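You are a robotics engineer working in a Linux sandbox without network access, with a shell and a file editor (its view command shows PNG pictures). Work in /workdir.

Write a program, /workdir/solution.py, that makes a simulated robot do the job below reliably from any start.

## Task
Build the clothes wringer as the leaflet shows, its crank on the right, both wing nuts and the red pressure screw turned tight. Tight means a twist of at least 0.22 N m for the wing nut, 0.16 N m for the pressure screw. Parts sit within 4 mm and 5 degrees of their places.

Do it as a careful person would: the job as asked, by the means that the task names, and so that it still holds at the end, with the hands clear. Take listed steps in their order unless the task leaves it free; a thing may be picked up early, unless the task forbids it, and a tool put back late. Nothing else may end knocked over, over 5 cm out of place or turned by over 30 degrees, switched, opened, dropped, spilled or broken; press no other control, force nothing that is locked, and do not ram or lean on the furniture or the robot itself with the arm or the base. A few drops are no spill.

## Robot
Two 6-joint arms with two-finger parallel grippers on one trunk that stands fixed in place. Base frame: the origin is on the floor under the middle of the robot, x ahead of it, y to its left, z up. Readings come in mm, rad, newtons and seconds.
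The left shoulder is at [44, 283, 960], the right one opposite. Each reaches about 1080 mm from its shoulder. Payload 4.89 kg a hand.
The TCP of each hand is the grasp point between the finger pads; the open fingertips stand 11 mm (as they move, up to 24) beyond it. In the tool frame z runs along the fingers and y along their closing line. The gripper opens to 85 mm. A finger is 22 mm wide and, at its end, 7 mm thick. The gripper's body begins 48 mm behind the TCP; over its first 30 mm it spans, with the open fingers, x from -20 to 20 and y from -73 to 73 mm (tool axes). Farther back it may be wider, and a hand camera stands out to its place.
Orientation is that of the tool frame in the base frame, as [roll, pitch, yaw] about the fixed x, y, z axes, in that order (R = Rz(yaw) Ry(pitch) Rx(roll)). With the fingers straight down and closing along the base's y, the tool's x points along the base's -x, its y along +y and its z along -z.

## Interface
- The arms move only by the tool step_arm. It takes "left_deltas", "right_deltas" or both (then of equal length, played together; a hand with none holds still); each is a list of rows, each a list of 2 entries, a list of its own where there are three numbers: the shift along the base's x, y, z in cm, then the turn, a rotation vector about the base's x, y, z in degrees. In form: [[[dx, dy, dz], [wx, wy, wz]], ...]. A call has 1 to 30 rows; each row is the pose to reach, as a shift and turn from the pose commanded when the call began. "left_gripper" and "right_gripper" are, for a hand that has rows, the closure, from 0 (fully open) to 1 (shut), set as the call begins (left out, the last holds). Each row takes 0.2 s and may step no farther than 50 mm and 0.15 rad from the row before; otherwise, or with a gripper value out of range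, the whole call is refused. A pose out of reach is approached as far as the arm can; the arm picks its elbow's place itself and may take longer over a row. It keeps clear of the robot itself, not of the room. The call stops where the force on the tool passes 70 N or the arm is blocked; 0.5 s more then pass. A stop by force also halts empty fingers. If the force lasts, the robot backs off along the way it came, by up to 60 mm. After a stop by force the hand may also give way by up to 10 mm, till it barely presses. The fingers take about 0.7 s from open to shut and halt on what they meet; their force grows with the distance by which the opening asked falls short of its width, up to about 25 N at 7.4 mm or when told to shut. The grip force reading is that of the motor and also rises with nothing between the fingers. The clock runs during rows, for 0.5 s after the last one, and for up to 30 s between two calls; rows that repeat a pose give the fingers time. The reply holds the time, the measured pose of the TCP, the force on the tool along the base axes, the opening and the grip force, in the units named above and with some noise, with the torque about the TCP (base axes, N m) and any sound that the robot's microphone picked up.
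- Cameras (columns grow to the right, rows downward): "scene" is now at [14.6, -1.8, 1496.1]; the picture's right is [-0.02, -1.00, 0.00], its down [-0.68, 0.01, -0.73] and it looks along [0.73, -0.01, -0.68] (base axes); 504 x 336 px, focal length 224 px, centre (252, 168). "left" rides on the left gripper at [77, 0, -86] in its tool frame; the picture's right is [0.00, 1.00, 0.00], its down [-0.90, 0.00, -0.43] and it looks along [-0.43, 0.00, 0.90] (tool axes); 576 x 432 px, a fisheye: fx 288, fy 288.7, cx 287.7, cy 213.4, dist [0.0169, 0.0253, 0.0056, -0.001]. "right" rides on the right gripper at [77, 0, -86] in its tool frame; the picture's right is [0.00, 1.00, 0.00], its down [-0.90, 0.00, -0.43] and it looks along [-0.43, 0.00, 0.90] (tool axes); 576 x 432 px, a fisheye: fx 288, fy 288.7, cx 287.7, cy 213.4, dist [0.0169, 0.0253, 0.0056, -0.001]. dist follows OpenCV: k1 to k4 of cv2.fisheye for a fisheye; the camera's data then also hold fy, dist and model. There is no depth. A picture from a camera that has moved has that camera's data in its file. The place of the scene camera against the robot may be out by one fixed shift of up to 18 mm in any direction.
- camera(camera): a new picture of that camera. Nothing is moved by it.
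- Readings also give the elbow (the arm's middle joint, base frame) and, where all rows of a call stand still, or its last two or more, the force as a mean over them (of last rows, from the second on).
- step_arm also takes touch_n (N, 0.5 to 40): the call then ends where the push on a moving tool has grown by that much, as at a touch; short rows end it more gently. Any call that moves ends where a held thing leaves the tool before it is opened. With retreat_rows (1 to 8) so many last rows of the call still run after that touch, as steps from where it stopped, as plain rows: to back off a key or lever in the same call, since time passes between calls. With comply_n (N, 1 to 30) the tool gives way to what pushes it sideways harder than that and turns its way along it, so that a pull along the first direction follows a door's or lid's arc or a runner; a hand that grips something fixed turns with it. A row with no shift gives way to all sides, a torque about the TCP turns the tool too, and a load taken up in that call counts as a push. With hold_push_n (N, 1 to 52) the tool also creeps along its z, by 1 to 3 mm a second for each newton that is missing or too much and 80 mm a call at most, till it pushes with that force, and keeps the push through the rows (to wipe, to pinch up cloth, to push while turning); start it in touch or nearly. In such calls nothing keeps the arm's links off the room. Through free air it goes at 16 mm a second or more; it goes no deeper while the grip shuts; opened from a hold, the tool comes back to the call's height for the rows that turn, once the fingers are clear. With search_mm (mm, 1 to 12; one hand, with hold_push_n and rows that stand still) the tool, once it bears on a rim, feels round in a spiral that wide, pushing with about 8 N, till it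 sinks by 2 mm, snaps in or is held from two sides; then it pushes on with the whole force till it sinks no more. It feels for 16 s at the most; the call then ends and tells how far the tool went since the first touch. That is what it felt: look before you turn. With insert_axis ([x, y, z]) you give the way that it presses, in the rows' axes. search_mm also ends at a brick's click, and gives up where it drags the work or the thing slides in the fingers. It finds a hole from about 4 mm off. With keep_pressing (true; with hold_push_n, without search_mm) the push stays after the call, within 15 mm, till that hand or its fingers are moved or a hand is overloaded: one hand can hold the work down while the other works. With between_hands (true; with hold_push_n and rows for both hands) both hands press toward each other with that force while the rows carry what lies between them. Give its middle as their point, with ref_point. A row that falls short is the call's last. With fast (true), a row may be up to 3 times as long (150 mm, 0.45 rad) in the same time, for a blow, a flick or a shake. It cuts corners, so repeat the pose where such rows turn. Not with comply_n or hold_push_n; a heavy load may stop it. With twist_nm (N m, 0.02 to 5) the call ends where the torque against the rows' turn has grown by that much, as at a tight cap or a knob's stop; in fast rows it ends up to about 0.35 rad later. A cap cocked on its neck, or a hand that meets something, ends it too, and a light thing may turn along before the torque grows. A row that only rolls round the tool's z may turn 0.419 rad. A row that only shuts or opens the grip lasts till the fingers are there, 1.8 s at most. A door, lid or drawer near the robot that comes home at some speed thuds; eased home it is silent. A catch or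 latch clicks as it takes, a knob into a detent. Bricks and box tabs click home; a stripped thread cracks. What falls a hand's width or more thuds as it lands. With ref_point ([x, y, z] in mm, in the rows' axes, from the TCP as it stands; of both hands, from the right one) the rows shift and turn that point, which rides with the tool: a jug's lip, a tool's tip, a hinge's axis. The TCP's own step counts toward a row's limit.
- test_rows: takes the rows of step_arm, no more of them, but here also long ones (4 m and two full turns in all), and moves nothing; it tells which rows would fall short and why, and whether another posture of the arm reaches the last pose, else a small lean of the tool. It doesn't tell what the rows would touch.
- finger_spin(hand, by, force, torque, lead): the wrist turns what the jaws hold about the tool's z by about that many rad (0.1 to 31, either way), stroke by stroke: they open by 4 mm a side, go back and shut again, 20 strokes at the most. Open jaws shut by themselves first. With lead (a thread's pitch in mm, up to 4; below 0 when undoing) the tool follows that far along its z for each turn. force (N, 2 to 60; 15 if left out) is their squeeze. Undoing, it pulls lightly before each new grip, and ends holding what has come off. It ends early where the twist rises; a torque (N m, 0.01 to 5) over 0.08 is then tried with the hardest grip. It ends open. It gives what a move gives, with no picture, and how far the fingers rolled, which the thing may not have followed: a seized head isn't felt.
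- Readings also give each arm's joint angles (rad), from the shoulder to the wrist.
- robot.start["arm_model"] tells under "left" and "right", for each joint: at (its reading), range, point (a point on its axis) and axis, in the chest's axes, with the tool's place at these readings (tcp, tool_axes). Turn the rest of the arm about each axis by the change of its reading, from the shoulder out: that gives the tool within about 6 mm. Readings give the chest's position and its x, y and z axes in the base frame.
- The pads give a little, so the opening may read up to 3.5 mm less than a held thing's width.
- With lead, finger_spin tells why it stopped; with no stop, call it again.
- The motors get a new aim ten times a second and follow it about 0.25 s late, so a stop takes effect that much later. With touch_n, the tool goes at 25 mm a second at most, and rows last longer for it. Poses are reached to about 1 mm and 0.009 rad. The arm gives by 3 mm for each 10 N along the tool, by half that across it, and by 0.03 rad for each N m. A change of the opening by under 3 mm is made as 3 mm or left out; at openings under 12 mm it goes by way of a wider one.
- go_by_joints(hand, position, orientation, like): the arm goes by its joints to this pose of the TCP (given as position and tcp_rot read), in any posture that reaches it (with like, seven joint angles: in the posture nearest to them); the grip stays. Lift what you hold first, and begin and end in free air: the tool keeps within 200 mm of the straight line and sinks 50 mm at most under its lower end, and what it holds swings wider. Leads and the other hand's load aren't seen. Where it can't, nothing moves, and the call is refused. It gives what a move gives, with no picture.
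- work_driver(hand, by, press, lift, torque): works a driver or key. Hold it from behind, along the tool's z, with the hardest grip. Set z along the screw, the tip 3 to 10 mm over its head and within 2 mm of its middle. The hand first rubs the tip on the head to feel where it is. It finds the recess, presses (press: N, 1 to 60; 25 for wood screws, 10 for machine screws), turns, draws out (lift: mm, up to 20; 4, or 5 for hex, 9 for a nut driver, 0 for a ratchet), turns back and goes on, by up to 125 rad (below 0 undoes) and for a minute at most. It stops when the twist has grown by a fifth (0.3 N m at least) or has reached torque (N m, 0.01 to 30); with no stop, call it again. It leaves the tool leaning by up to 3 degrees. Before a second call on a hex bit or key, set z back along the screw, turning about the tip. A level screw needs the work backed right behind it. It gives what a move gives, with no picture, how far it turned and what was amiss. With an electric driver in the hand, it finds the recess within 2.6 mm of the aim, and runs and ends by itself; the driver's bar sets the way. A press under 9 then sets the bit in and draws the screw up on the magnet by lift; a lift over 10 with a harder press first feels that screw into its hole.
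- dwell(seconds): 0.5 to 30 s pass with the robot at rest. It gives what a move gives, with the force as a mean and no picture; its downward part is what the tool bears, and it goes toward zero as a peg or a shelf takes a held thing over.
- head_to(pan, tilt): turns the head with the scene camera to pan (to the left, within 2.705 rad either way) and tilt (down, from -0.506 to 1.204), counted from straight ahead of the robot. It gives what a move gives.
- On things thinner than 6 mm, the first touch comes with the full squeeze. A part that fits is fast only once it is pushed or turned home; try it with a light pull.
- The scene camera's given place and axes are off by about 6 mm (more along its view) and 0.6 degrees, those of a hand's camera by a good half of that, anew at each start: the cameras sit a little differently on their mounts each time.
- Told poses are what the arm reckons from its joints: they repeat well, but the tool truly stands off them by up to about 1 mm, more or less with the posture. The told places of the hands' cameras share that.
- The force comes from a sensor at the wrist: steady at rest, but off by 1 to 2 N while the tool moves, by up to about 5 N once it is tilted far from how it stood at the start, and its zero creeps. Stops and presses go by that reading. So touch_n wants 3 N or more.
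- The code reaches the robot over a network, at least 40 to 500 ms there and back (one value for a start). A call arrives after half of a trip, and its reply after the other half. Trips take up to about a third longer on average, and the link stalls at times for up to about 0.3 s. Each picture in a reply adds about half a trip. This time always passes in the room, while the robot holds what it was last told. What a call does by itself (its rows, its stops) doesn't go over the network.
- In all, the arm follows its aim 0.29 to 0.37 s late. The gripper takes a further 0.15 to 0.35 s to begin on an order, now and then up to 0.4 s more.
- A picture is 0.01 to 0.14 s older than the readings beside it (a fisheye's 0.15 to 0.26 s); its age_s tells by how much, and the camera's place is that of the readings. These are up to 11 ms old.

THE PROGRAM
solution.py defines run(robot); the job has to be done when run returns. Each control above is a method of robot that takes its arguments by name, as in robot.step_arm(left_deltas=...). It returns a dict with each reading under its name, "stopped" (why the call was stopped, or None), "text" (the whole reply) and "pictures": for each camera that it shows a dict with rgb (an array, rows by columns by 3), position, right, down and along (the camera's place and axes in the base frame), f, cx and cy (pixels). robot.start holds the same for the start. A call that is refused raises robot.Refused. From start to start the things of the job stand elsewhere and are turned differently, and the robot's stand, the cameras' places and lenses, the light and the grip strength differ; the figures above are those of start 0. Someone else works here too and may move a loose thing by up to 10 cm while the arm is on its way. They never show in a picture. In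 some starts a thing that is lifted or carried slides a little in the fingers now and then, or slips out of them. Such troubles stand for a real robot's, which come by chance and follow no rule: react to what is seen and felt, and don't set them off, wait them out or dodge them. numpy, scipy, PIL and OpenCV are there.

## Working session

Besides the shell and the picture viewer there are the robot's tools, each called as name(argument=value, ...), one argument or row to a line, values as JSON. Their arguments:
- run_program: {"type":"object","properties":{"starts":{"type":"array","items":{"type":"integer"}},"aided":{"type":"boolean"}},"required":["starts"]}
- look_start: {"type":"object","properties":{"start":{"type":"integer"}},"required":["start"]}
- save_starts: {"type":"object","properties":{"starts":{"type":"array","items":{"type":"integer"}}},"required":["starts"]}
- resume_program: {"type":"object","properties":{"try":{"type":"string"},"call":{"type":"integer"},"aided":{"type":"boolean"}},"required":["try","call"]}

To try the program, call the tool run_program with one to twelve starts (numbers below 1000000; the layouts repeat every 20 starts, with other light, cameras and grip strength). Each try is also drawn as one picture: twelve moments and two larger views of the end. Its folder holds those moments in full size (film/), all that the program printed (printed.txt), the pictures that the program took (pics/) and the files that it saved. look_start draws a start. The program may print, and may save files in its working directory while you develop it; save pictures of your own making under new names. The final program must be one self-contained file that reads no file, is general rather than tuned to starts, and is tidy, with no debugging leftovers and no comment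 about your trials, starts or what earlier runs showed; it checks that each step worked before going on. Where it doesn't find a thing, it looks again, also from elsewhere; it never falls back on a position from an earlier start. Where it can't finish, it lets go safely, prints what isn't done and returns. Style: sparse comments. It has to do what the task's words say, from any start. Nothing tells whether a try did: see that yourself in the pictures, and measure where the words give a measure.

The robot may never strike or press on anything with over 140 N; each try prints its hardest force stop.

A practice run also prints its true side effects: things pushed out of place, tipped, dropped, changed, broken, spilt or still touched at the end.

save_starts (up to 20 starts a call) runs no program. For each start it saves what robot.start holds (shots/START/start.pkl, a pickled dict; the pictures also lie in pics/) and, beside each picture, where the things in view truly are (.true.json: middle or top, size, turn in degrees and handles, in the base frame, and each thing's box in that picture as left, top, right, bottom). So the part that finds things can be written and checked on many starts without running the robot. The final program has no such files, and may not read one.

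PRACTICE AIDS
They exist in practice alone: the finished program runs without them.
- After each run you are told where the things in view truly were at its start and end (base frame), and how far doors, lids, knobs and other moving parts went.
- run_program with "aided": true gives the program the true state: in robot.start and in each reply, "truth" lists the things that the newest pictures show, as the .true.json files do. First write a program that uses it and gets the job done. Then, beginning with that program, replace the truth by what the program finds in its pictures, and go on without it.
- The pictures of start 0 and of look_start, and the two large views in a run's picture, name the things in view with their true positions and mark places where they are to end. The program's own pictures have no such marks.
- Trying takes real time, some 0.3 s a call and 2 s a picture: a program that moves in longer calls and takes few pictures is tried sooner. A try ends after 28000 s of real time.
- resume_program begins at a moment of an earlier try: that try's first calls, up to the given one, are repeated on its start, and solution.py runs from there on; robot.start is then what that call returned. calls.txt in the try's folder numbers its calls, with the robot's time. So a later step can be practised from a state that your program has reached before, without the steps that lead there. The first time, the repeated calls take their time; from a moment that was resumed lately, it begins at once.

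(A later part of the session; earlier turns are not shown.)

```bash
cd /workdir && cat src/f_cell.py src/i_threads.py src/j_run.py
```

```text
# ---------------------------------------------------------------- the robot and what it knows of the table

OPEN = 85
TOUCH = 4.0
GIVE = 5.0  # the newtons that push the tool aside by a millimetre
AIMS = np.array([rz(azimuth) @ ry(-lean) @ DOWN @ rz(roll) for lean in (5, 20, 35, 50, 65, 80)
                 for azimuth in range(0, 360, 90 if lean < 10 else 20) for roll in range(0, 360, 45)])


class Setback(Exception):
    """A step went wrong and has to be thought over."""


class OutOfReach(Setback):
    pass


class Slip(Setback):
    pass


class Part:
    def __init__(self, kind):
        self.kind, self.shape = kind, kind.shape
        self.T, self.seat, self.misses = None, None, []
        self.stiff, self.pulls = False, 0

    @property
    def seated(self):
        return self.seat is not None

    @property
    def middle(self):
        return place(self.T, self.shape.middle)


class Arm:
    def __init__(self, name, side, start):
        self.name, self.side = name, side
        self.linkage = Linkage(side, np.add(start["chest position"], start["arm_model"][name]["point"][0]))
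        self.home = shift(500, side * 440, 1080) @ DOWN
        self.mount, self.load, self.grip, self.other, self.way_out = np.eye(4), None, None, None, []
        self.jams = 0
        self.read(start)
        self.parked = self.cloud([self.home])

    def read(self, reply):
        get = lambda key: np.array(reply[f"{self.name}_{key}"], float)
        self.T = pose(get("position"), Rotation.from_euler("xyz", get("tcp_rot")).as_matrix())
        self.q, self.width = np.delete(get("joint angles"), 2), float(get("gripper_width"))
        self.force, self.torque = get("contact_force"), get("wrist_torque")
        if self.load:
            self.load.T = self.T @ self.grip

    @property
    def at_home(self):
        return apart(self.T, self.home)[0] < 20

    def hand(self, width=None, slide=0):
        """The spheres of the hand and its load, in the tool's axes, with room for the load to pivot by so many degrees."""
        spheres = [hand_spheres(round(self.width if width is None else width))]
        if self.load:
            spheres += list(carried([ry(degrees) @ self.grip for degrees in {-slide, 0, slide}], self.load.shape.spheres))
        return np.vstack(spheres)

    def cloud(self, poses=()):
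        qs = self.linkage.joints(poses, 0.1) if len(poses) else self.q
        return Cloud(self.linkage.spheres(qs, self.hand()).reshape(-1, 4)), np.eye(4)

    def blocker(self):
        return hand_shape(round(self.width)), self.T


class Cell:
    def __init__(self, robot):
        self.robot = robot
        self.arms = [Arm("left", 1, robot.start), Arm("right", -1, robot.start)]
        self.arms[0].other, self.arms[1].other = self.arms[::-1]
        self.board, self.frame, self.parts, self.close_ups = None, None, [], []

    def bodies(self, *without):
        """The frame and the parts, as pairs of shape and pose."""
        return [(FRAME, self.frame)] + [(p.shape, p.T) for p in self.parts if p.T is not None and p not in without]

    def obstacles(self, *without):
        if self.frame is None:
            return [(TRUNK, np.eye(4))]
        held = [arm.load for arm in self.arms]
        return ([(shape, self.board) for shape in (TABLE, BOARD, FIXTURES, KEEP_OUT)] + [(TRUNK, np.eye(4))]
                + self.bodies(*without, *held))

    def surroundings(self, arm):
        """What an arm keeps clear of on its free ways."""
        return self.obstacles() + [arm.other.cloud()] + ([] if self.board is None else [(LAYER, self.board)])

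    def follow(self, arm, poses, width=None, **options):
        """Plays tool poses as rows; returns whether a touch or a twist ended them early."""
        base = arm.T
        if width is not None:
            options[arm.name + "_gripper"] = float(np.clip(1 - width / 85.3, 0, 1))
        for k in range(0, len(poses), 30):
            steps = [difference(T, base) for T in poses[k:k + 30]]
            rows = [[(d[:3] / 10).tolist(), np.degrees(d[3:]).tolist()] for d in steps]
            try:
                reply = self.robot.step_arm(**{arm.name + "_deltas": rows}, **options)
            except self.robot.Refused as error:
                raise Setback(f"a move was refused: {error}")
            for each in self.arms:
                each.read(reply)
            stopped = reply["stopped"] or ""
            if "left the tool" in stopped or any(each.load and each.width < 1 for each in self.arms):
                raise Slip("the part slipped out of the fingers")
            if "asked" in stopped:
                return True
            if stopped:
                raise Setback(stopped)
            if "out of reach" in reply["text"]:
                note("  short", [l for l in reply["text"].split("\n") if "out of reach" in l], arm.T[:3, 3], arm.q)
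                raise OutOfReach("a pose was out of reach")
            base = poses[k:k + 30][-1]
        return False

    def line(self, arm, goal, pace=30, **options):
        """Moves the tool straight to the goal, by pace mm a row."""
        mm, degrees = apart(goal, arm.T)
        count = int(max(mm / pace, degrees / 7)) + 1
        return self.follow(arm, [blend(arm.T, goal, (k + 1) / count) for k in range(count)] + [goal], **options)

    def feel(self, arm, goal, force=TOUCH):
        """Moves the tool straight to the goal till it meets something twice in one place; returns whether it has."""
        touch = None
        while self.line(arm, goal, touch_n=force):
            if touch is not None and apart(goal, touch)[0] - apart(goal, arm.T)[0] < 2:
                return True
            touch = arm.T
        return False

    def settle(self, arm, goal):
        for _ in range(3):
            mm, degrees = apart(goal, arm.T)
            if mm < 0.25 and degrees < 0.12:
                break
            self.line(arm, goal, 10)

    def jaws(self, arm, width):
        self.follow(arm, [arm.T], width)

    def path_to(self, arm, goal, width=None):
        q = arm.linkage.joints(goal, 0.05)
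        if np.isnan(q).any():
            return None
        for slide in (9, 0) if arm.load and arm.load.kind.long else (0,):
            hand = np.unique(np.vstack([arm.hand(None, slide), arm.hand(width)]), axis=0)
            path = find_path(arm.linkage, arm.q, q, hand, self.surroundings(arm))
            if path is not None:
                return path
        return None

    def travel(self, arm, goal, width=None, path=None):
        path = self.path_to(arm, goal, width) if path is None else path
        if path is None:
            raise Setback("there is no free way for the arm")
        self.follow(arm, timed(arm.linkage, path) + [goal], width)

    def park(self, arm):
        if not arm.at_home:
            path = self.path_to(arm, arm.home)
            if path is None and not arm.other.at_home:
                self.travel(arm.other, arm.other.home)
            self.travel(arm, arm.home, path=path)

    def view(self, arm):
        picture = self.robot.camera(camera=arm.name)["pictures"][arm.name]
        return View(picture, arm.name, arm.mount, [(each.width, each.T) for each in (arm, arm.other)])

    def look(self, arm, points, distance, lean=25, unlike=(), hiders=(), shun=(), width=OPEN):
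        """Takes a picture of the points from about this distance and lean, and from another side than the
        views in unlike. Returns None where the arm finds no such place."""
        centre, tools, reaches = points.mean(0), np.tile(AIMS @ ry(18), (3, 1, 1)), np.repeat((1, 1.3, 1.7), len(AIMS))
        sights = np.tile(AIMS[:, :3, 2], (3, 1))
        tools[:, :3, 3] = centre - distance * reaches[:, None] * sights - tools[:, :3, :3] @ LENS
        qs = arm.linkage.joints(tools, -0.05)
        costs = 0.5 * np.abs(qs - arm.q).max(1) + strain(qs) + np.abs(slope(sights, -EZ) - lean) / 25 + 4 * (reaches - 1)
        for view in unlike:
            costs += np.maximum(50 - slope(sights, centre - view.eye), 0) / 15
            costs += np.maximum(60 - slope(tools[:, :3, 1], view.T[:3, 0]), 0) / 60 * (view.name == arm.name)
        options = [(costs[k], qs[k], tools[k]) for k in np.argsort(costs)[:np.isfinite(costs).sum()]]
        obstacles, hand, rated = self.surroundings(arm) + list(shun), arm.hand(width), []
        for cost, q, T in options:
            if len(rated) > 4 and cost > sorted(r[0] for r in rated)[2]:
                break
            if clearance(arm.linkage.spheres(q, hand), obstacles, 18)[0] >= 18:
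                eye = place(T, LENS)
                seen = unit(points - eye) @ T[:3, :3] @ SIGHT > 0.72
                for shape, at in [(hand_shape(width), T), arm.other.blocker(), *hiders]:
                    seen &= ~shape.blocks(place(inv(at), eye), place(inv(at), points))
                rated.append((cost + 6 * (1 - seen.mean()), T))
        for _, T in sorted(rated, key=lambda r: r[0])[:6]:
            path = self.path_to(arm, T, width)
            if path is not None:
                with suppress(OutOfReach):
                    self.travel(arm, T, width, path)
                    return self.view(arm)
        return None


# ---------------------------------------------------------------- turning nuts and the screw

NOTCH = 7.5
STIFF = 0.1


class Wrench:
    """A hand that turns a nut or the screw clockwise, between the headings top and end: to and fro while the thread
    runs free, in one short pull once it is stiff. The side forces tell it where to grip (centre) and what to turn about (axis)."""

    def __init__(self, cell, part):
        self.cell, self.part, self.thread, self.wide = cell, part, part.kind.thread, part.kind.thread.span + 14
        self.centre = self.axis = shift(*part.T[:2, 3], (cell.frame @ part.seat)[2, 3] + self.thread.level)
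        cost, self.arm, self.hold, self.top, self.length = min(self.swings(), key=lambda swing: swing[0], default=[None] * 5)
        if cost is None:
            raise Setback(f"there is no way to turn the {part.kind.name}")
        self.end, self.zero = self.top - self.length, np.zeros(4)
        self.guard = 0.12 + 0.13 * np.hypot(*self.hold[:2, 2])  # a leaning hand feels twist less clearly
        note("swing", cost, self.arm.name, slope(self.hold[:3, 2], -EZ), self.top, self.length, (heading(part.T) - self.top + 30) % 180 - 30, part.stiff)

    def swings(self):
        """Yields the cost, arm, hold, top and length of each stroke that there is room for."""
        obstacles = self.cell.obstacles(self.part)
        for arm, lean, flip in itertools.product(self.cell.arms, (0, 15, 30, 45, 60, 75), (0, 180)):
            beyond = 7 * np.sin(np.radians(lean)) - 5 * np.cos(np.radians(lean))
            hold = shift(beyond, 0, 6) @ ry(-lean) @ DOWN @ shift(-5, 0, 6 - fingertip(self.thread.core)) @ rz(flip)
            tools = np.array([self.centre @ rz(-NOTCH * k) @ hold for k in range(48)])
            qs = arm.linkage.joints(tools)
            costs = strain(qs) + 0 * arm.linkage.joints(shift(z=45) @ tools)[:, 0]
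            within = np.flatnonzero(np.isfinite(costs))
            if len(within):
                rooms = clearance(arm.linkage.spheres(qs[within], hand_spheres(self.wide)), obstacles + [arm.other.parked], 2)
                costs[within[rooms < 0.9]] = np.nan
            for length, first in itertools.product((7, 4) if self.part.stiff else (24, 12), range(48)):
                run = (first + np.arange(length + 1)) % 48
                jump = np.abs(np.diff(qs[run], axis=0)).max()
                if np.isfinite(costs[run]).all() and jump < 0.4:
                    cost = costs[run].max() + 12 / length + jump + np.abs(qs[run, 5]).max() / 10 + lean / 150
                    if self.part.stiff:
                        # With a lead of 25 to 55 degrees the pads' edges drive the wings; at 90 only friction on the tips does.
                        lead = (heading(self.part.T) + NOTCH * first + 30) % 180 - 30
                        cost += max(25 - lead, 0) / 3 + max(lead - 35, 0) / 9
                    yield cost, arm, hold, -NOTCH * first, NOTCH * length

    def start(self):
        """The heading of the first grip."""
        if self.part.stiff:
            return self.top
        return self.end + (heading(self.part.T) - 20 * (self.length == 180) - self.end) % self.length

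    def tool_at(self, angle, rise=0):
        return shift(z=rise) @ self.centre @ rz(angle) @ self.hold

    @property
    def left(self):
        """The degrees that remain of the stroke."""
        return (heading(self.arm.T @ inv(self.hold)) - self.end + 60) % 360 - 60

    def load(self, readings=1):
        """The force on the tool and its torque about the axis, as a mean over some readings."""
        arm, loads = self.arm, []
        for k in range(readings):
            self.cell.follow(arm, [arm.T] * (k > 0))
            loads.append([*arm.force, arm.torque[2] + np.cross(arm.T[:3, 3] - self.axis[:3, 3], arm.force)[2] / 1000])
        note("   loads", [round(l[3], 2) for l in loads]) if readings > 1 else None
        return np.mean(loads, 0)

    @property
    def on_tips(self):
        return self.arm.width > self.thread.span - 5

    def grip(self):
        """Shuts the jaws on the hub; on the tips of the wings only so far that they cannot snap past them."""
        self.zero = self.load()
        self.cell.jaws(self.arm, self.thread.span - 3.5)
        if self.arm.width < self.thread.span - 2:
            with suppress(Slip):
                self.cell.jaws(self.arm, 0)
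        note("  shut", self.arm.width, (self.load() - self.zero)[:3], (self.load() - self.zero)[3])
        if not self.thread.core - 5 < self.arm.width < self.thread.span + 3:
            raise Setback("the fingers missed the wings")
        self.centre = shift(*0.6 * (self.load() - self.zero)[:2] / GIVE) @ self.centre

    def release(self):
        with suppress(Slip):
            self.cell.jaws(self.arm, self.wide)

    def turn(self, degrees, pace, twist):
        """Turns what the jaws hold, following the thread down and giving way to the present force;
        returns whether it has met this much more twist."""
        arm, ease = self.arm, shift(*(self.load() - self.zero)[:3] / GIVE)
        poses = [ease @ self.axis @ shift(z=(self.thread.pitch + 1) * angle / 360) @ rz(angle) @ inv(self.axis) @ arm.T
                 for angle in np.linspace(0, -degrees, int(degrees / pace) + 2)[1:]]
        stopped = self.cell.follow(arm, poses + poses[-1:] * 2, twist_nm=twist)
        note("  turn", stopped, self.left, (self.load() - self.zero)[:3], (self.load() - self.zero)[3], (arm.T - self.axis)[2, 3], self.axis[:2, 3], arm.width)
        return stopped

    def run_on(self):
        """Turns to the end of the stroke; returns False where the thread seems to get stiff on the way."""
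        width, tips = self.arm.width, self.on_tips
        while self.left > 4:
            degrees = self.left / np.ceil(self.left / (32 if tips else 48))
            stopped = self.turn(degrees, 6, self.guard)
            if tips and abs(self.arm.width - width) > 0.85:
                raise Slip("the fingers slide over the wings")
            if stopped or (self.load() - self.zero)[3] > self.guard - 0.02:
                return False
            if degrees > 25:
                error = np.linalg.solve(np.eye(2) - rz(-degrees)[:2, :2], (self.load() - self.zero)[:2] / GIVE)
                self.axis = shift(*np.clip(0.3 * error, -0.5, 0.5)) @ self.axis
        return True

    def probe(self, degrees, twist):
        """Turns slowly up to this twist and lets go; returns the twist that it bore, against the reading with open jaws."""
        wanted = twist - (self.load() - self.zero)[3]
        if wanted > 0.04:
            self.turn(np.clip(0.8 * self.left, 1, degrees), 1.5, max(wanted, 0.12))
        held = self.load(3)
        self.release()
        twist = (held - self.load(3))[3]
        note("  probe", twist)
        return twist

    def run_down(self):
        """Turns till the thread gets stiff or the wings fall out of step; returns the twist that it has surely borne."""
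        for _ in range(int(14 * 360 / self.length) + 30):
            if self.left < 4:
                back = [self.tool_at(angle) for angle in np.arange(self.end, self.top + 1, NOTCH)]
                self.cell.follow(self.arm, back + back[-1:] * 2)
            self.grip()
            if self.thread.core + 4 < self.arm.width < self.thread.span - 2:
                return 0
            if self.run_on():
                self.release()
                continue
            twist = self.probe(6, 0.4)
            if twist > STIFF:
                self.part.stiff = True
                return twist - 0.15
        raise Setback(f"the {self.part.kind.name} does not get tight")

    def pull(self, enough):
        """Returns the twist that the thread has surely borne: in two probes running, or in one with much to spare."""
        self.part.pulls += 1
        twist = 0
        for _ in range(5):
            self.grip()
            tips, before = self.on_tips, twist
            twist = self.probe(7 if tips else 30, enough + 0.1)
            sure, self.part.stiff = max(min(before, twist), twist - 0.15), max(before, twist) > STIFF
            if sure > enough or self.left < 2 or (tips and twist < before - 0.03):
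                break
        return sure

    def drive(self):
        """Returns whether the thread is tight."""
        enough = self.thread.tight + max(0.09 - 0.02 * self.part.pulls, 0.03)
        try:
            return (self.pull(enough) if self.part.stiff else self.run_down()) > enough
        except Slip:
            note("  slip", self.arm.width, self.left)
            self.part.stiff = True
            return False


class Builder(Fitter):
    def read_wings(self, part, views):
        """Finds a nut's or screw's heading and height on its thread; returns how far it has sunk."""
        seat = part.seat
        kind, others = part.kind, self.bodies(part)
        shifts, tried, found = rises(*np.arange(-16, 3, 1.0)), [], []
        for yaw in range(0, 180, 8):
            T = self.frame @ seat @ rz(yaw)
            scores = match(kind, T, views, None, others, shifts)
            tried.append((scores.max(), shift(*shifts[scores.argmax()]) @ T))
        for _, T in sorted(tried, key=lambda t: -t[0])[:4]:
            body = Body(kind.shape, T, (1.5, 1.5, 2, 0.02, 0.02, 0.15))
            fit([body], [view.but(play=(0.4, 0.001)) for view in views], others, (3, 2, 1.5))
            found.append(body)
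        body = max(found, key=lambda b: b.support)
        note("wings", body.support, body.count, difference(inv(self.frame) @ body.T, seat), views=views, bodies=[body])
        if body.support < 0.25 or not sits(kind, body.T, self.frame @ seat):
            part.seat = None
            raise Setback(f"the {kind.name} cannot be made out on its thread")
        part.T = body.T
        return (seat - inv(self.frame) @ body.T)[2, 3]

    def tighten(self, part):
        """Has one go at a nut or the screw; returns whether it is tight and has come down all the way."""
        wrench, points = Wrench(self, part), place(part.T, part.shape.points[::12])
        arm = wrench.arm
        self.park(arm.other)
        self.travel(arm, wrench.tool_at(wrench.top - wrench.length / 2, 45), wrench.wide)
        swept = [arm.cloud([wrench.tool_at(angle, rise) for angle in np.linspace(wrench.end, wrench.top, 7) for rise in (0, 45)])]
        views = [self.view(arm)]
        views += filter(None, [self.look(arm.other, points, 170, 65, views, self.bodies(part), swept)])
        self.read_wings(part, views)
        wrench.centre = wrench.axis = shift(*part.T[:2, 3], wrench.centre[2, 3])
        self.travel(arm, wrench.tool_at(wrench.start(), 45))
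        try:
            if self.feel(arm, wrench.tool_at(wrench.start())):
                raise Setback("the fingers met something")
            tight = wrench.drive()
        finally:
            wrench.release()
            self.line(arm, shift(z=45) @ arm.T, 15)
            self.refind_frame()
        arm, views = self.nearest(points.mean(0)), []
        self.park(arm.other)
        for lean in (50, 65):
            views += filter(None, [self.look(arm, points, 170, lean, views, self.bodies(part))])
        if self.read_wings(part, views) < part.kind.thread.travel and tight:
            raise Setback(f"the {part.kind.name} jams before it is home")
        return tight

    def advance(self, kind, seat):
        """Makes the next move towards a filled seat; returns whether none is left to make."""
        part = next((part for part in self.parts if part.seat is seat), None)
        if part is None:
            self.step(kind, seat)
            return False
        return not kind.thread or self.tighten(part)

    def stand_back(self):
        """Puts down what a hand still holds, and takes both hands clear."""
        for arm in self.arms:
            if arm.load:
                plan = Planner(self, arm.load).aside()
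                if plan is None:
                    raise Setback(f"there is no place for the {arm.load.kind.name}")
                self.put_down(plan.then)
        for arm in self.arms:
            self.park(arm)
        return True

    def persist(self, action, *arguments):
        """Repeats an action till it reports success, and starts afresh after each setback."""
        setbacks = 0
        for _ in range(40):
            try:
                self.recover()
                if action(*arguments):
                    return
            except Setback as trouble:
                note("setback", str(trouble))
                setbacks += 1
                if setbacks > 8:
                    raise
                with suppress(Setback):
                    self.recover()
                    for arm in self.arms:
                        self.park(arm)
        raise Setback("the step does not come to an end")


def run(robot):
    builder, steps = Builder(robot), [(kind, seat) for kind in LEAFLET for seat in kind.seats]
    try:
        builder.persist(builder.survey)
        while steps:
            builder.persist(builder.advance, *steps[0])
            del steps[0]
        print("The wringer is built, with both wing nuts and the pressure screw tight.")
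    except Setback as trouble:
        print(f"Stopped: {trouble}. Not done: {', '.join(kind.name for kind, _ in steps)}.")
    try:
        builder.persist(builder.stand_back)
    except Setback as trouble:
        print(f"The hands are not clear: {trouble}.")
```

```bash
cd /workdir && cat src/b_shapes.py src/e_search.py
```

```text
# ---------------------------------------------------------------- the wringer, its parts and the hand
# Frame axes: origin under the middle of the base, x away from the robot, y to the left.
# Long parts lie along their own x; a bearing's x is its axle, a nut's or screw's x runs through its wings.

POST_Y, POST_TOP, STUD_X, STUD_TOP, PEG_X, PEG_TOP, SLOT_FLOOR = 110, 178, 14, 212, -42, 112, 70
BOARD_THICKNESS, BOARD_FRONT = 9, -225
CRANK_ARM = box((131, 139), (-9, 9), (-70, 9))


def frame_shape():
    faces = (POST_Y - 8, POST_Y + 8)
    prong = prism([(8, SLOT_FLOOR), (19.3, SLOT_FLOOR), (19.3, POST_TOP), (10, POST_TOP), (8, 174)], 1, faces)
    post = [prism([(-56, 20), (56, 20), (56, 25.5), (19.3, 50), (-19.3, 50), (-56, 25.5)], 1, faces),
            box((-19.3, 19.3), faces, (50, SLOT_FLOOR)), *mirrored(0, prong),
            prism([(-19.3, 64), (-19.3, 94), (-66.5, 94), (-66.5, 88)], 1, faces),
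            rod(2, [(94, 4), (PEG_TOP - 2, 4), (PEG_TOP, 2.5)], (PEG_X, POST_Y), 12)]
    studs = [rod(2, [(POST_TOP, 3), (STUD_TOP - 2, 3), (STUD_TOP, 2)], (-s * STUD_X, s * POST_Y), 12) for s in (1, -1)]
    ribs = mirrored(0, box((31, 37), (-68, 68), (20, 24)))
    return Shape([box((-66, 66), (-128, 128), (0, 20)), *mirrored(1, *post), *ribs, *studs], 4)


def bearing_shape(back, groove, chamfer, mouth, half_groove, half_mouth):
    horn = [(half_groove, groove), (12.85, groove), (12.85, mouth), (half_mouth, mouth), (half_groove, chamfer)]
    flange = [box((8.8, 12.6), (-12.85, 12.85), (back, groove)), *mirrored(1, prism(horn, 0, (8.8, 12.6)))]
    walls = mirrored(1, box((-8.8, 8.8), (half_groove, 6.9), (groove, mouth)))
    return Shape([box((-8.8, 8.8), (-6.9, 6.9), (back, groove)), *walls, *mirrored(0, *flange)], 1.5)


def roller_shape(crank):
    solids = [rod(0, [(-78.2, 17), (-76.2, 19), (76.2, 19), (78.2, 17)], sides=32),
              rod(0, [(-94.5, 7.3), (94.5, 7.3)], sides=16),
              rod(0, [(-126, 4.2), (131 if crank else 126, 4.2)], sides=12)]
    if crank:
        solids += [CRANK_ARM, rod(0, [(139, 5.5), (171, 11), (181, 10), (185, 7)], (0, -62), 16)]
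    return Shape(solids, 4)


def spring_shape():
    arch = [(0, 17.2), (24, 16.1), (48, 12.7), (100, 0), (120, 0)]
    leaves = [prism([a, b, (b[0], b[1] + t), (a[0], a[1] + t)], 1, (-6.7, 6.7))
              for a, b, t in zip(arch, arch[1:], (6, 6, 3, 3))]
    return Shape(mirrored(0, *leaves, box((120, 128), (-12, 12), (0, 3)))
                 + [box((-7.5, 7.5), (-7.4, 7.4), (16, 23.5))], 3)


def bar_shape():
    holes = [(s * POST_Y, s * STUD_X, z, 3.75, up) for s in (1, -1) for z, up in ((0, -1), (20, 1))]
    return Shape([box((-128, 128), (-24, 24), (0, 20))], 4, holes + [(0, 0, 20, 12, 1), (0, 0, 20, 5.5, 1)])


def feed_shape():
    holes = [(s * POST_Y, 4.3, z, 4.7, up) for s in (1, -1) for z, up in ((0, -1), (8.7, 1))]
    return Shape([box((-125.5, 125.5), (-23, 22.4), (0, 8.7)), box((-125.5, 125.5), (-23, -12.5), (8.7, 20.4))], 4, holes)


def pan_shape():
    arc = np.radians([0, 30, 60, 90])
    outline = [(a * (x - 6 + 6 * np.cos(t)), b * (y - 6 + 6 * np.sin(t)), z)
               for x, y, z in ((98.7, 28.6, 15), (96, 26.5, 0)) for a in (1, -1) for b in (1, -1) for t in arc]
    return Shape([np.array(outline)], 4)


def nut_shape():
    wing = [(5.5, 2.1), (7.8, 2.1), (19.1, 10.9), (18.7, 15.8), (17.75, 19.8), (12.7, 21.1), (9.7, 18.5), (5.9, 8.55)]
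    return Shape([rod(2, [(0, 7.5), (8.3, 7.5)], sides=16), *mirrored(0, prism(wing, 1, (-2, 2)))], 1.5,
                 [(0, 0, 0, 3.2, -1), (0, 0, 8.3, 3.2, 1)])


def screw_shape():
    ball = rod(0, [(3 * np.sin(a), 3 * np.cos(a)) for a in np.radians([-75, -45, -15, 15, 45, 75])], sides=12)
    handle = (box((-22.1, 22.1), (-3, 3), (42.5, 48.5))[:, None] + ball).reshape(-1, 3)
    return Shape([rod(2, [(0, 4.2), (1, 4.8), (35, 4.8)], sides=12), rod(2, [(35, 8.8), (52.4, 8.8)], sides=16),
                  handle[ConvexHull(handle).vertices]], 2)


def fixtures_shape():
    """The rests, cradles, block and pegs of the parts board."""
    rests = [box((x - 4, x + 4), (y - 21, y + 21), (0, 7)) for x in (-26, -155) for y in (195, -347)]
    cradles = [box((x + d - 5, x + d + 5), (y - 14, y + 14), (0, 26))
               for x, y in ((-86, 274), (-90, -205)) for d in (-86, 86)]
    pegs = [box((-182.3, -177.7), (y - 2.3, y + 2.3), (0, 8)) for y in (20, -40)]
    return Shape([*rests, *cradles, *pegs, box((40, 60), (-252, -242), (0, 15)),
                  box((-195, -165), (-125, -95), (0, 40))], 4)


FRAME = frame_shape()
FIXTURES = fixtures_shape()
BOARD = Shape([box((BOARD_FRONT, 105), (-390, 390), (-BOARD_THICKNESS, 0))], 8)
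TABLE = Shape([box((-290, 600), (-1100, 700), (-70, -BOARD_THICKNESS))], 2000)
KEEP_OUT = Shape([box((112, 600), (-1100, -60), (-10, 135)), box((175, 600), (-1100, 500), (-10, 275))], 2000)
LAYER = Shape([box((-280, 130), (-480, 480), (-BOARD_THICKNESS, 30))], 2000)
TRUNK = Shape([box((-300, 50), (-90, 90), (0, 1600)), box((-300, 190), (-520, 520), (0, 860))], 2000)


def fingertip(width):
    """How far beyond the TCP the fingertips stand at this opening."""
    return np.sqrt(57.5 ** 2 - (width / 2 - 5.7) ** 2) - 33


def pads_shape(width):
    a, t = width / 2, fingertip(width)
    outline = [(s * (5 + 6 * np.cos(k)), t - 6 + 6 * np.sin(k)) for s in (1, -1) for k in np.linspace(0, np.pi / 2, 5)]
    outline += [(11, t - 37.5), (-11, t - 37.5)]
    rubber = prism(np.multiply(outline, (0.98, 1)), 1, (a, a + 1.4))
    return Shape(mirrored(1, rubber, prism(outline, 1, (a + 1.4, a + 6.5))), 2)


@lru_cache(None)
def hand_shape(width):
    """What a hand hides from a camera."""
    a, t = width / 2, fingertip(width)
    finger = [box((-12, 12), (a - 0.5, a + 7.5), (t - 38, t + 1)),
              prism([(a + 6, t - 6), (a + 12, t - 7), (a + 16, t - 36), (a + 6, t - 38)], 0, (-9, 9)),
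              prism([(a, t - 44), (a + 8, t - 37), (a + 33, t - 45), (70, -75), (62, -95), (6, -80)], 0, (-21, 21))]
    return Shape(mirrored(1, *finger) + [box((-22, 22), (-30, 30), (-100, -47)),
                                         rod(2, [(-300, 39), (-98, 39)], sides=8)], 2000)


def beads(a, b, radius, spacing=1.0):
    count = int(np.linalg.norm(np.subtract(a, b)) / (radius * spacing)) + 2
    return np.c_[np.linspace(a, b, count), np.full(count, radius)]


@lru_cache(None)
def hand_spheres(width):
    a, t = width / 2, fingertip(width)
    swing = np.arcsin(np.clip((a - 5.7) / 57.5, -1, 1))
    knuckle = (30.6 + 31.7 * np.cos(0.6 - swing), -83 + 31.7 * np.sin(0.6 - swing))
    finger = [beads((x, a + 3.25, t - start), (x, a + 3.25, t - 34), 3.25, 1.7)
              for x, start in ((-7.6, 5), (-2.7, 3.25), (2.7, 3.25), (7.6, 5))]
    finger += [beads((x, a + 7.5, t - 11), (x, a + 10, t - 36), 4, 1.6) for x in (-4, 4)]
    for x in (-1, 0, 1):
        finger += [beads((8 * x, a + 7, t - 44), (13 * x, 12.7, -77), 7, 1.5),
                   beads((8 * x, a + 25, t - 50), (13 * x, *knuckle), 7.5, 1.5),
                   beads((8 * x, a + 12, t - 44), (8 * x, a + 18, t - 46), 7)[1:2]]
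    finger = np.vstack(finger)
    ring = [(25 * np.cos(k), 25 * np.sin(k), -113, 15) for k in np.arange(8) * np.pi / 4]
    palm = [(x, y, z, 12) for x in (-9, 9) for y, z in ((-12, -60), (0, -59), (12, -60), (-32, -82), (32, -82))]
    camera = [(82, 0, -97, 19), (58, 0, -111, 12), (-37, 0, -92, 20), (-37, 0, -106, 20), (0, 0, -85, 24)]
    return np.vstack([finger, finger * (1, -1, 1, 1), ring, palm, camera, beads((0, 0, -135), (0, 0, -262), 41, 0.7)])


# ---------------------------------------------------------------- finding things

# For each colour, the middle and the spread of its tints.
TINTS = {"board": ((0.01, 0.01, -0.03), (0.035, 0.05, 0.2)), "shade": ((-0.05, -0.05, -0.55), (0.05, 0.08, 0.35)),
         "table": ((-0.39, -0.25, 0.4), (0.035, 0.035, 0.3)), "pale": ((-0.04, 0.04, 0.38), (0.04, 0.06, 0.17)),
         "walnut": ((0.14, -0.02, -0.7), (0.09, 0.12, 0.45)), "brass": ((0.03, 0.7, -0.45), (0.13, 0.28, 0.5)),
         "red": ((0.67, -0.25, -0.25), (0.15, 0.1, 0.4)), "steel": ((-0.22, -0.31, 0.1), (0.055, 0.07, 0.45)),
         "white": ((-0.22, -0.27, 0.68), (0.03, 0.04, 0.15)), "slate": ((-0.29, -0.36, -0.18), (0.04, 0.05, 0.22)),
         "navy": ((-0.31, -0.48, -0.75), (0.07, 0.1, 0.4)), "green": ((-0.68, -0.12, -0.4), (0.13, 0.06, 0.3))}


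def colour_map(view, board, colour):
    """For each pixel, the chance in 255 that it shows this colour; None where the view shows too little of the board."""
    if view.colours is None:
        view.colours, tints = {}, view.tints(board)
        if tints is not None:
            likely = {name: (1 + (((tints - np.float32(middle)) / np.float32(spread)) ** 2).sum(2) / 4) ** -3.5
                      / np.float32(np.prod(spread)) for name, (middle, spread) in TINTS.items()}
            total, greys = sum(likely.values()) + 0.3, likely["white"] + likely["slate"] + likely["navy"]
            view.colours = {name: np.uint8(255 * np.minimum(likely[name] / (total - greys * (name == "steel")), 1)) for name in TINTS}
    return view.colours.get(colour)


def match(kind, T, views, board, others, shifts=np.zeros((1, 3))):
    """How well the part's edges and outline agree with the pictures at T, for each of the shifts."""
    total, weight, back = np.zeros(len(shifts)), 1e-6, inv(T)
    for view in views:
        index, points, pixels, normals = view.edges_of(kind.shape, T, others)
        trust = len(index) / (len(index) + 12)
        some = slice(None, None, len(index) // 90 + 1)
        index, points, pixels, normals = index[some], points[some], pixels[some], normals[some]
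        if len(index) < 8:
            continue
        moved = view.project(points + shifts[:, None])
        doubled = np.c_[normals[:, 0] ** 2 - normals[:, 1] ** 2, 2 * normals[:, 0] * normals[:, 1]]
        score = (sample(view.flow, moved) * doubled).sum(2) @ kind.shape.shares[index] / kind.shape.shares[index].sum()
        if board is not None and colour_map(view, board, kind.colour) is not None:
            aside = np.vstack([-2.5 * normals, 2.5 * normals])
            ends, eye = place(back, view.eye + view.rays(np.tile(pixels, (2, 1)) + aside)), place(back, view.eye)
            outer = ~kind.shape.blocks(eye, ends, True)
            for painted, colour in [(kind.painted, kind.colour), *kind.trim]:
                inner = painted.blocks(eye, ends, True)
                contrast = inner / (inner.sum() + 2) - outer / (outer.sum() + 2)
                score += sample(colour_map(view, board, colour), np.tile(moved, (1, 2, 1)) + aside) @ contrast / 510
        nearness = trust / np.linalg.norm(points.mean(0) - view.eye)
        total, weight = total + nearness * trust * score, weight + nearness
    return total / weight


def leanings(middle, board):
    """Level, and tipped over the edges of the board that are near."""
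    x, y, _ = place(inv(board), middle)
    edges = [(x - BOARD_FRONT, -EX), (105 - x, EX), (390 - y, EY), (390 + y, -EY)]
    near = [board[:3, :3] @ out for inward, out in edges if -32 < inward < 8]
    return [np.eye(4)] + [turn(np.cross(EZ, out), degrees) for out in near for degrees in (12, 25)]


def sunken(kind, T, board):
    """How far a part at this pose reaches into the board or the table."""
    points = place(inv(board) @ T, kind.shape.points)
    on_board = (points[:, 0] > BOARD_FRONT + 1.5) & (points[:, 0] < 105) & (np.abs(points[:, 1]) < 388.5)
    return np.max(np.where(on_board, 0, -BOARD_THICKNESS) - points[:, 2])


def resting(kind, R, middle, board):
    """The pose with this attitude that has its middle over the given point and lies on the board or the table."""
    T = pose(np.zeros(3), R[:3, :3])
    T[:3, 3] = middle - place(T, kind.painted.middle)
    return shift(z=sunken(kind, T, board)) @ T


def refine(kind, T, views, others=(), reaches=(5, 3, 2, 1.5), spread=(6, 6, 6, 0.12, 0.12, 0.2)):
    body = Body(kind.shape, T, spread)
    fit([body], [view.but() for view in views], others, reaches)
    return body


def footprint(shape, T, points):
    """Which of the points lie straight under or over the shape."""
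    middle, back = place(T, shape.middle), inv(T)
    under = np.abs(points - middle)[:, :2].max(1) < np.linalg.norm(shape.half)
    under[under] = shape.blocks(place(back, middle + 1e4 * EZ), place(back, points[under]), True)
    return under


def mosaic(views, board, grid, colours):
    """How much of these colours the pictures show at the points of the grid; near and steep views count most."""
    total, weight = np.zeros(len(grid)), 0.02
    for view in views:
        if colour_map(view, board, colours[0]) is not None:
            sight, pixels = view.eye - grid, view.project(grid)
            w = (300 * sight[:, 2] / (sight * sight).sum(1)) ** 2 * sample(view.clear, pixels / 4 - 0.4) * view.inside(pixels)
            total, weight = total + w * sum(sample(colour_map(view, board, c), pixels) for c in colours) / 255, weight + w
    return np.float32(total / weight)


def headings(kind, rest, step):
    return range(0, 180 if len(kind.twins) > 1 and abs(rest[2, 2]) > 0.99 else 360, step)


def seeds(kind, views, board, known, empty):
    """Yields the likeliest places and headings of a part, from the pictures laid over each other on the table."""
    step = 3
    xs, ys = np.arange(-320, 200, step), np.arange(-620, 620, step)
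    grid = place(board, box(xs, ys, [0]))
    taken = np.any([footprint(shape, T, grid) for shape, T in known], 0).reshape(len(xs), -1)
    taken = cv2.dilate(np.float32(taken), np.ones((3, 3)))
    ground = mosaic(views, board, grid, ["board", "shade", "table", "pale"]).reshape(taken.shape)
    ground = np.maximum(ground, 0.8 * taken)
    reach = int(np.linalg.norm(kind.shape.half) / step) + 6
    cells = np.arange(-reach, reach + 1) * step
    mean = lambda image, kernel: cv2.filter2D(image, -1, kernel / kernel.sum(), borderType=cv2.BORDER_REPLICATE)
    best, labels = np.full(taken.shape, -1.0), np.zeros(taken.shape + (2,))
    for rest, credit in zip(kind.rests[:1 if kind.long and kind is not SPRING else 2], (1, 0.8 if kind.long else 1)):
        lying = rest @ shift(*-kind.painted.middle)
        height = -place(lying, kind.shape.corners)[:, 2].min()
        evidence = mosaic(views, board, grid + height * EZ, [kind.colour]).reshape(taken.shape) * (1 - taken)
        outline = np.float32(footprint(kind.painted, lying, box(cells, cells, [0]))).reshape(len(cells), -1)
        for degrees in headings(kind, rest, 3) if kind is SPRING else range(0, 180, 3 if kind.long else 30):
            inner = cv2.warpAffine(outline, cv2.getRotationMatrix2D((reach, reach), degrees, 1), outline.shape)
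            outer = cv2.dilate(inner, np.ones((9, 9))) - cv2.dilate(inner, np.ones((3, 3)))
            stands_out = mean(evidence, inner) - 0.8 * mean(evidence, outer)
            scores = credit * stands_out * np.abs(mean(ground, outer)) ** (0.5 if kind.long else 2)
            labels[scores > best], best = (height, heading(board) + degrees), np.maximum(scores, best)
    while True:
        i, j = np.unravel_index(best.argmax(), best.shape)
        height, yaw = labels[i, j]
        spot = place(board, (xs[i], ys[j], height))
        if all(np.linalg.norm((spot - other)[:2]) > kind.painted.half[0] / 2 + 8 for other in empty):
            yield best[i, j], spot, yaw
        claim = (4 * kind.painted.half[0] / step, 20) if kind.long else (16, 16)
        cv2.ellipse(best, ((int(j), int(i)), claim, float(heading(board) - yaw + 90)), -1, -1)


def best_views(views, point, others, count):
    views = [view for view in views if view.open_to(point[None] + 12 * EZ, others)[0]]
    return sorted(views, key=lambda view: np.sum((view.eye - point) ** 2) ** 1.5 / max(view.eye[2] - point[2], 1) ** 0.5)[:count]


def polish(kind, T, views, board, others):
    """Fits a part that lies near T; returns how well it then agrees with the pictures, and its pose."""
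    body = refine(kind, T, views, others, (6, 3, 2) if kind.long else (3, 2))
    if kind.long:
        shifts = np.outer(np.arange(-24, 25, 1.5), body.T[:3, 0])
        best = shifts[match(kind, body.T, views, board, others, shifts).argmax()]
        body = refine(kind, shift(*best) @ body.T, views, others, (3, 2))
    solid = [(shape, at) for shape, at in others if shape is not FIXTURES]
    buried = clearance(carried(body.T, kind.shape.spheres * (1, 1, 1, 0)), solid, 0)[0] < -4
    shown, whole = (sum(len(view.edges_of(kind.shape, body.T, hiders)[0]) for view in views) for hiders in (others, ()))
    score = match(kind, body.T, views, board, others)[0] + body.support * body.count / (body.count + 30)
    return score * min(1, 1.5 * shown / max(whole, 1)) - buried, body.T


def usual_attitudes(kind, spot, yaw, board):
    """Pairs of a penalty and an attitude in which the part can lie on level ground, and the shifts to try with them."""
    attitudes, across = [], np.linspace(-7.5, 7.5, 7)
    for k, rest in enumerate(kind.rests):
        if kind.long:
            attitudes += [(0.06 * (k > 0) + abs(roll) / 400, rz(yaw + half) @ rx(roll) @ rest) for half in headings(kind, rest, 180)
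                          for roll in ((0,) if kind.painted is RUBBER else (0, -16, 16))]
        else:
            attitudes += [(0.06 * (k > 0), lean @ rz(degrees) @ rest) for lean in leanings(spot, board)
                          for degrees in headings(kind, rest, 15)]
    return attitudes, box(across, across, (-2, 3, 8) if kind.long else (-6, -2, 2))


def odd_attitudes(kind, spot, yaw, board):
    """The same for a part that has fallen, and may be propped up on something."""
    if kind.long:
        across = np.linspace(-14, 14, 9)
        return ([(0, rz(yaw + half) @ ry(pitch) @ rx(roll)) for half in headings(kind, np.eye(4), 180) for pitch in (-12, -6, 0, 6, 12)
                 for roll in range(0, 360, 360 if kind is ROLLER else 22)], box(across, across, (0, 8, 18, 30)))
    across = np.linspace(-7.5, 7.5, 7)
    return [(0, pose(R=R)) for R in Rotation.random(700, 0).as_matrix()], box(across, across, (-2, 3, 9))


def examine(kind, spot, yaw, views, board, others, thorough=False):
    """Tries the attitudes that a part may have at a spot; returns the best one's score and pose."""
    views, tried = best_views(views, spot, others, 5 if kind.long else 3), []
    attitudes, shifts = (odd_attitudes if thorough else usual_attitudes)(kind, spot, yaw, board)
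    for odd, R in attitudes:
        T = resting(kind, R, spot, board)
        scores = match(kind, T, views, board, others, shifts)
        tried.append((scores.max() - odd, odd, shift(*shifts[scores.argmax()]) @ T))
    tried.sort(key=lambda t: -t[0])
    fitted = [(odd, *polish(kind, T, views, board, others)) for _, odd, T in tried[:(3 if kind.long else 8) * (1 + thorough)]]
    return max(fitted, key=lambda f: f[1] - 2 * f[0])[1:]


def better(first, second, margin=0.06):
    return second if second[0] > first[0] + margin else first


def identify(kinds, views, board, known, wanted=None, empty=()):
    """Finds parts of one colour anywhere on the table, the wanted kind also in odd attitudes and away from
    the empty places; returns a score and a pose for each."""
    count = len(kinds) + (4 if not kinds[0].long else 1 + (wanted in kinds))
    spots = list(itertools.islice(seeds(kinds[0], views, board, known, empty if wanted in kinds else ()), count))
    spots = [s for k, s in enumerate(spots) if k < len(kinds) or s[0] > 0.5 * spots[len(kinds) - 1][0]]
    others = known + [(FIXTURES, board)]
    found = {kind: [examine(kind, spot, yaw, views, board, others) for _, spot, yaw in spots] for kind in set(kinds)}
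    if wanted in kinds and max(score for score, _ in found[wanted]) < 0.9:
        found[wanted] = [better(usual, examine(wanted, spot, yaw, views, board, others, True))
                         for usual, (_, spot, yaw) in zip(found[wanted], spots)]

    def merit(order):
        middles = [place(found[kind][k][1], kind.painted.middle) for kind, k in zip(kinds, order)]
        twice = len(middles) > 1 and np.linalg.norm(middles[0] - middles[1]) < 15
        return sum(found[kind][k][0] + spots[k][0] for kind, k in zip(kinds, order)) - twice

    return [found[kind][k] for kind, k in zip(kinds, max(itertools.permutations(range(len(spots)), len(kinds)), key=merit))]


def find_frame(views):
    """Finds the frame by its two green posts; returns it as a fitted body."""
    step, up = 5, np.outer(np.arange(60, 175, 14), EZ)
    xs, ys = np.arange(500, 1150, step), np.arange(-480, 480, step)
    greens = [cv2.GaussianBlur(np.log((view.rgb[..., 1] + 6.0) / (view.rgb[..., 0] + 6.0)), (0, 0), 1.5) for view in views]
    options = []
    for z in range(720, 790, 10):
        feet = box(xs, ys, [z])
        posts = sum(np.clip(sample(np.float32(green), view.project(feet[:, None] + up)), -0.3, 0.8).mean(1)
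                    for view, green in zip(views, greens))
        posts = cv2.blur(np.float32(posts).reshape(len(xs), -1), (3, 5))
        posts -= cv2.blur(posts, (15, 15))
        for yaw in range(-40, 41, 2):
            i, j = np.round(place(rz(yaw), (0, POST_Y / step, 0))[:2]).astype(int)
            pairs = np.minimum(np.roll(posts, (i, j), (0, 1)), np.roll(posts, (-i, -j), (0, 1)))
            i, j = np.unravel_index(pairs.argmax(), pairs.shape)
            options.append((pairs.max(), shift(xs[i], ys[j], z) @ rz(yaw)))
    options.sort(key=lambda option: -option[0])
    across, bodies = np.linspace(-15, 15, 11), []
    for _, T in options[:6]:
        shifts = box(across, across, (-12, -6, 0, 6, 12))
        T = shift(*shifts[match(STAND, T, views, None, (), shifts).argmax()]) @ T
        bodies.append(Body(FRAME, T, (10, 10, 10, 0.002, 0.002, 0.1)))
        fit(bodies[-1:], [view.but(play=(3, 0.006)) for view in views], reaches=(8, 5, 3, 2))
    return max(bodies, key=lambda body: body.support)


def calibrate(frame, views):
    """Finds the frame's pose and each camera's place on its mount, from pictures of the frame and the pads."""
    body = Body(FRAME, frame, (8, 8, 5, 0.002, 0.002, 0.03), views=views)
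    mounts, across = {view.name: np.eye(4) for view in views}, np.linspace(-16, 16, 17)
    for view in views:
        shifts = box(across, across, [0]) @ view.T[:3, :3].T
        scores = match(STAND, frame, [view], None, (), shifts) - 0.002 * np.linalg.norm(shifts, axis=1)
        view.T = shift(*-shifts[scores.argmax()]) @ view.T
    for play, reaches in (((5, 0.004), (4, 3)), ((1, 0.002), (4, 3)), ((0.4, 0.001), (6, 4, 3)), ((0.4, 0.001), (2, 1.5))):
        pads = []
        for view in views:
            view.play = play
            if play[0] < 1:
                bare = view.but(T=view.rest, blockers=[], play=(1e-3, 1e-6))
                pads.append(Body(pads_shape(view.width), view.tool, [0.15] * 3 + [1e-3] * 3, views=[bare]))
        found = fit([body] + pads, views + [pad.views[0] for pad in pads], reaches=reaches, mounts=True)
        mounts = {name: mounts[name] @ found[name] for name in mounts}
        for view in views:
            view.rest = view.rest @ found[view.name]
    return body, mounts
```

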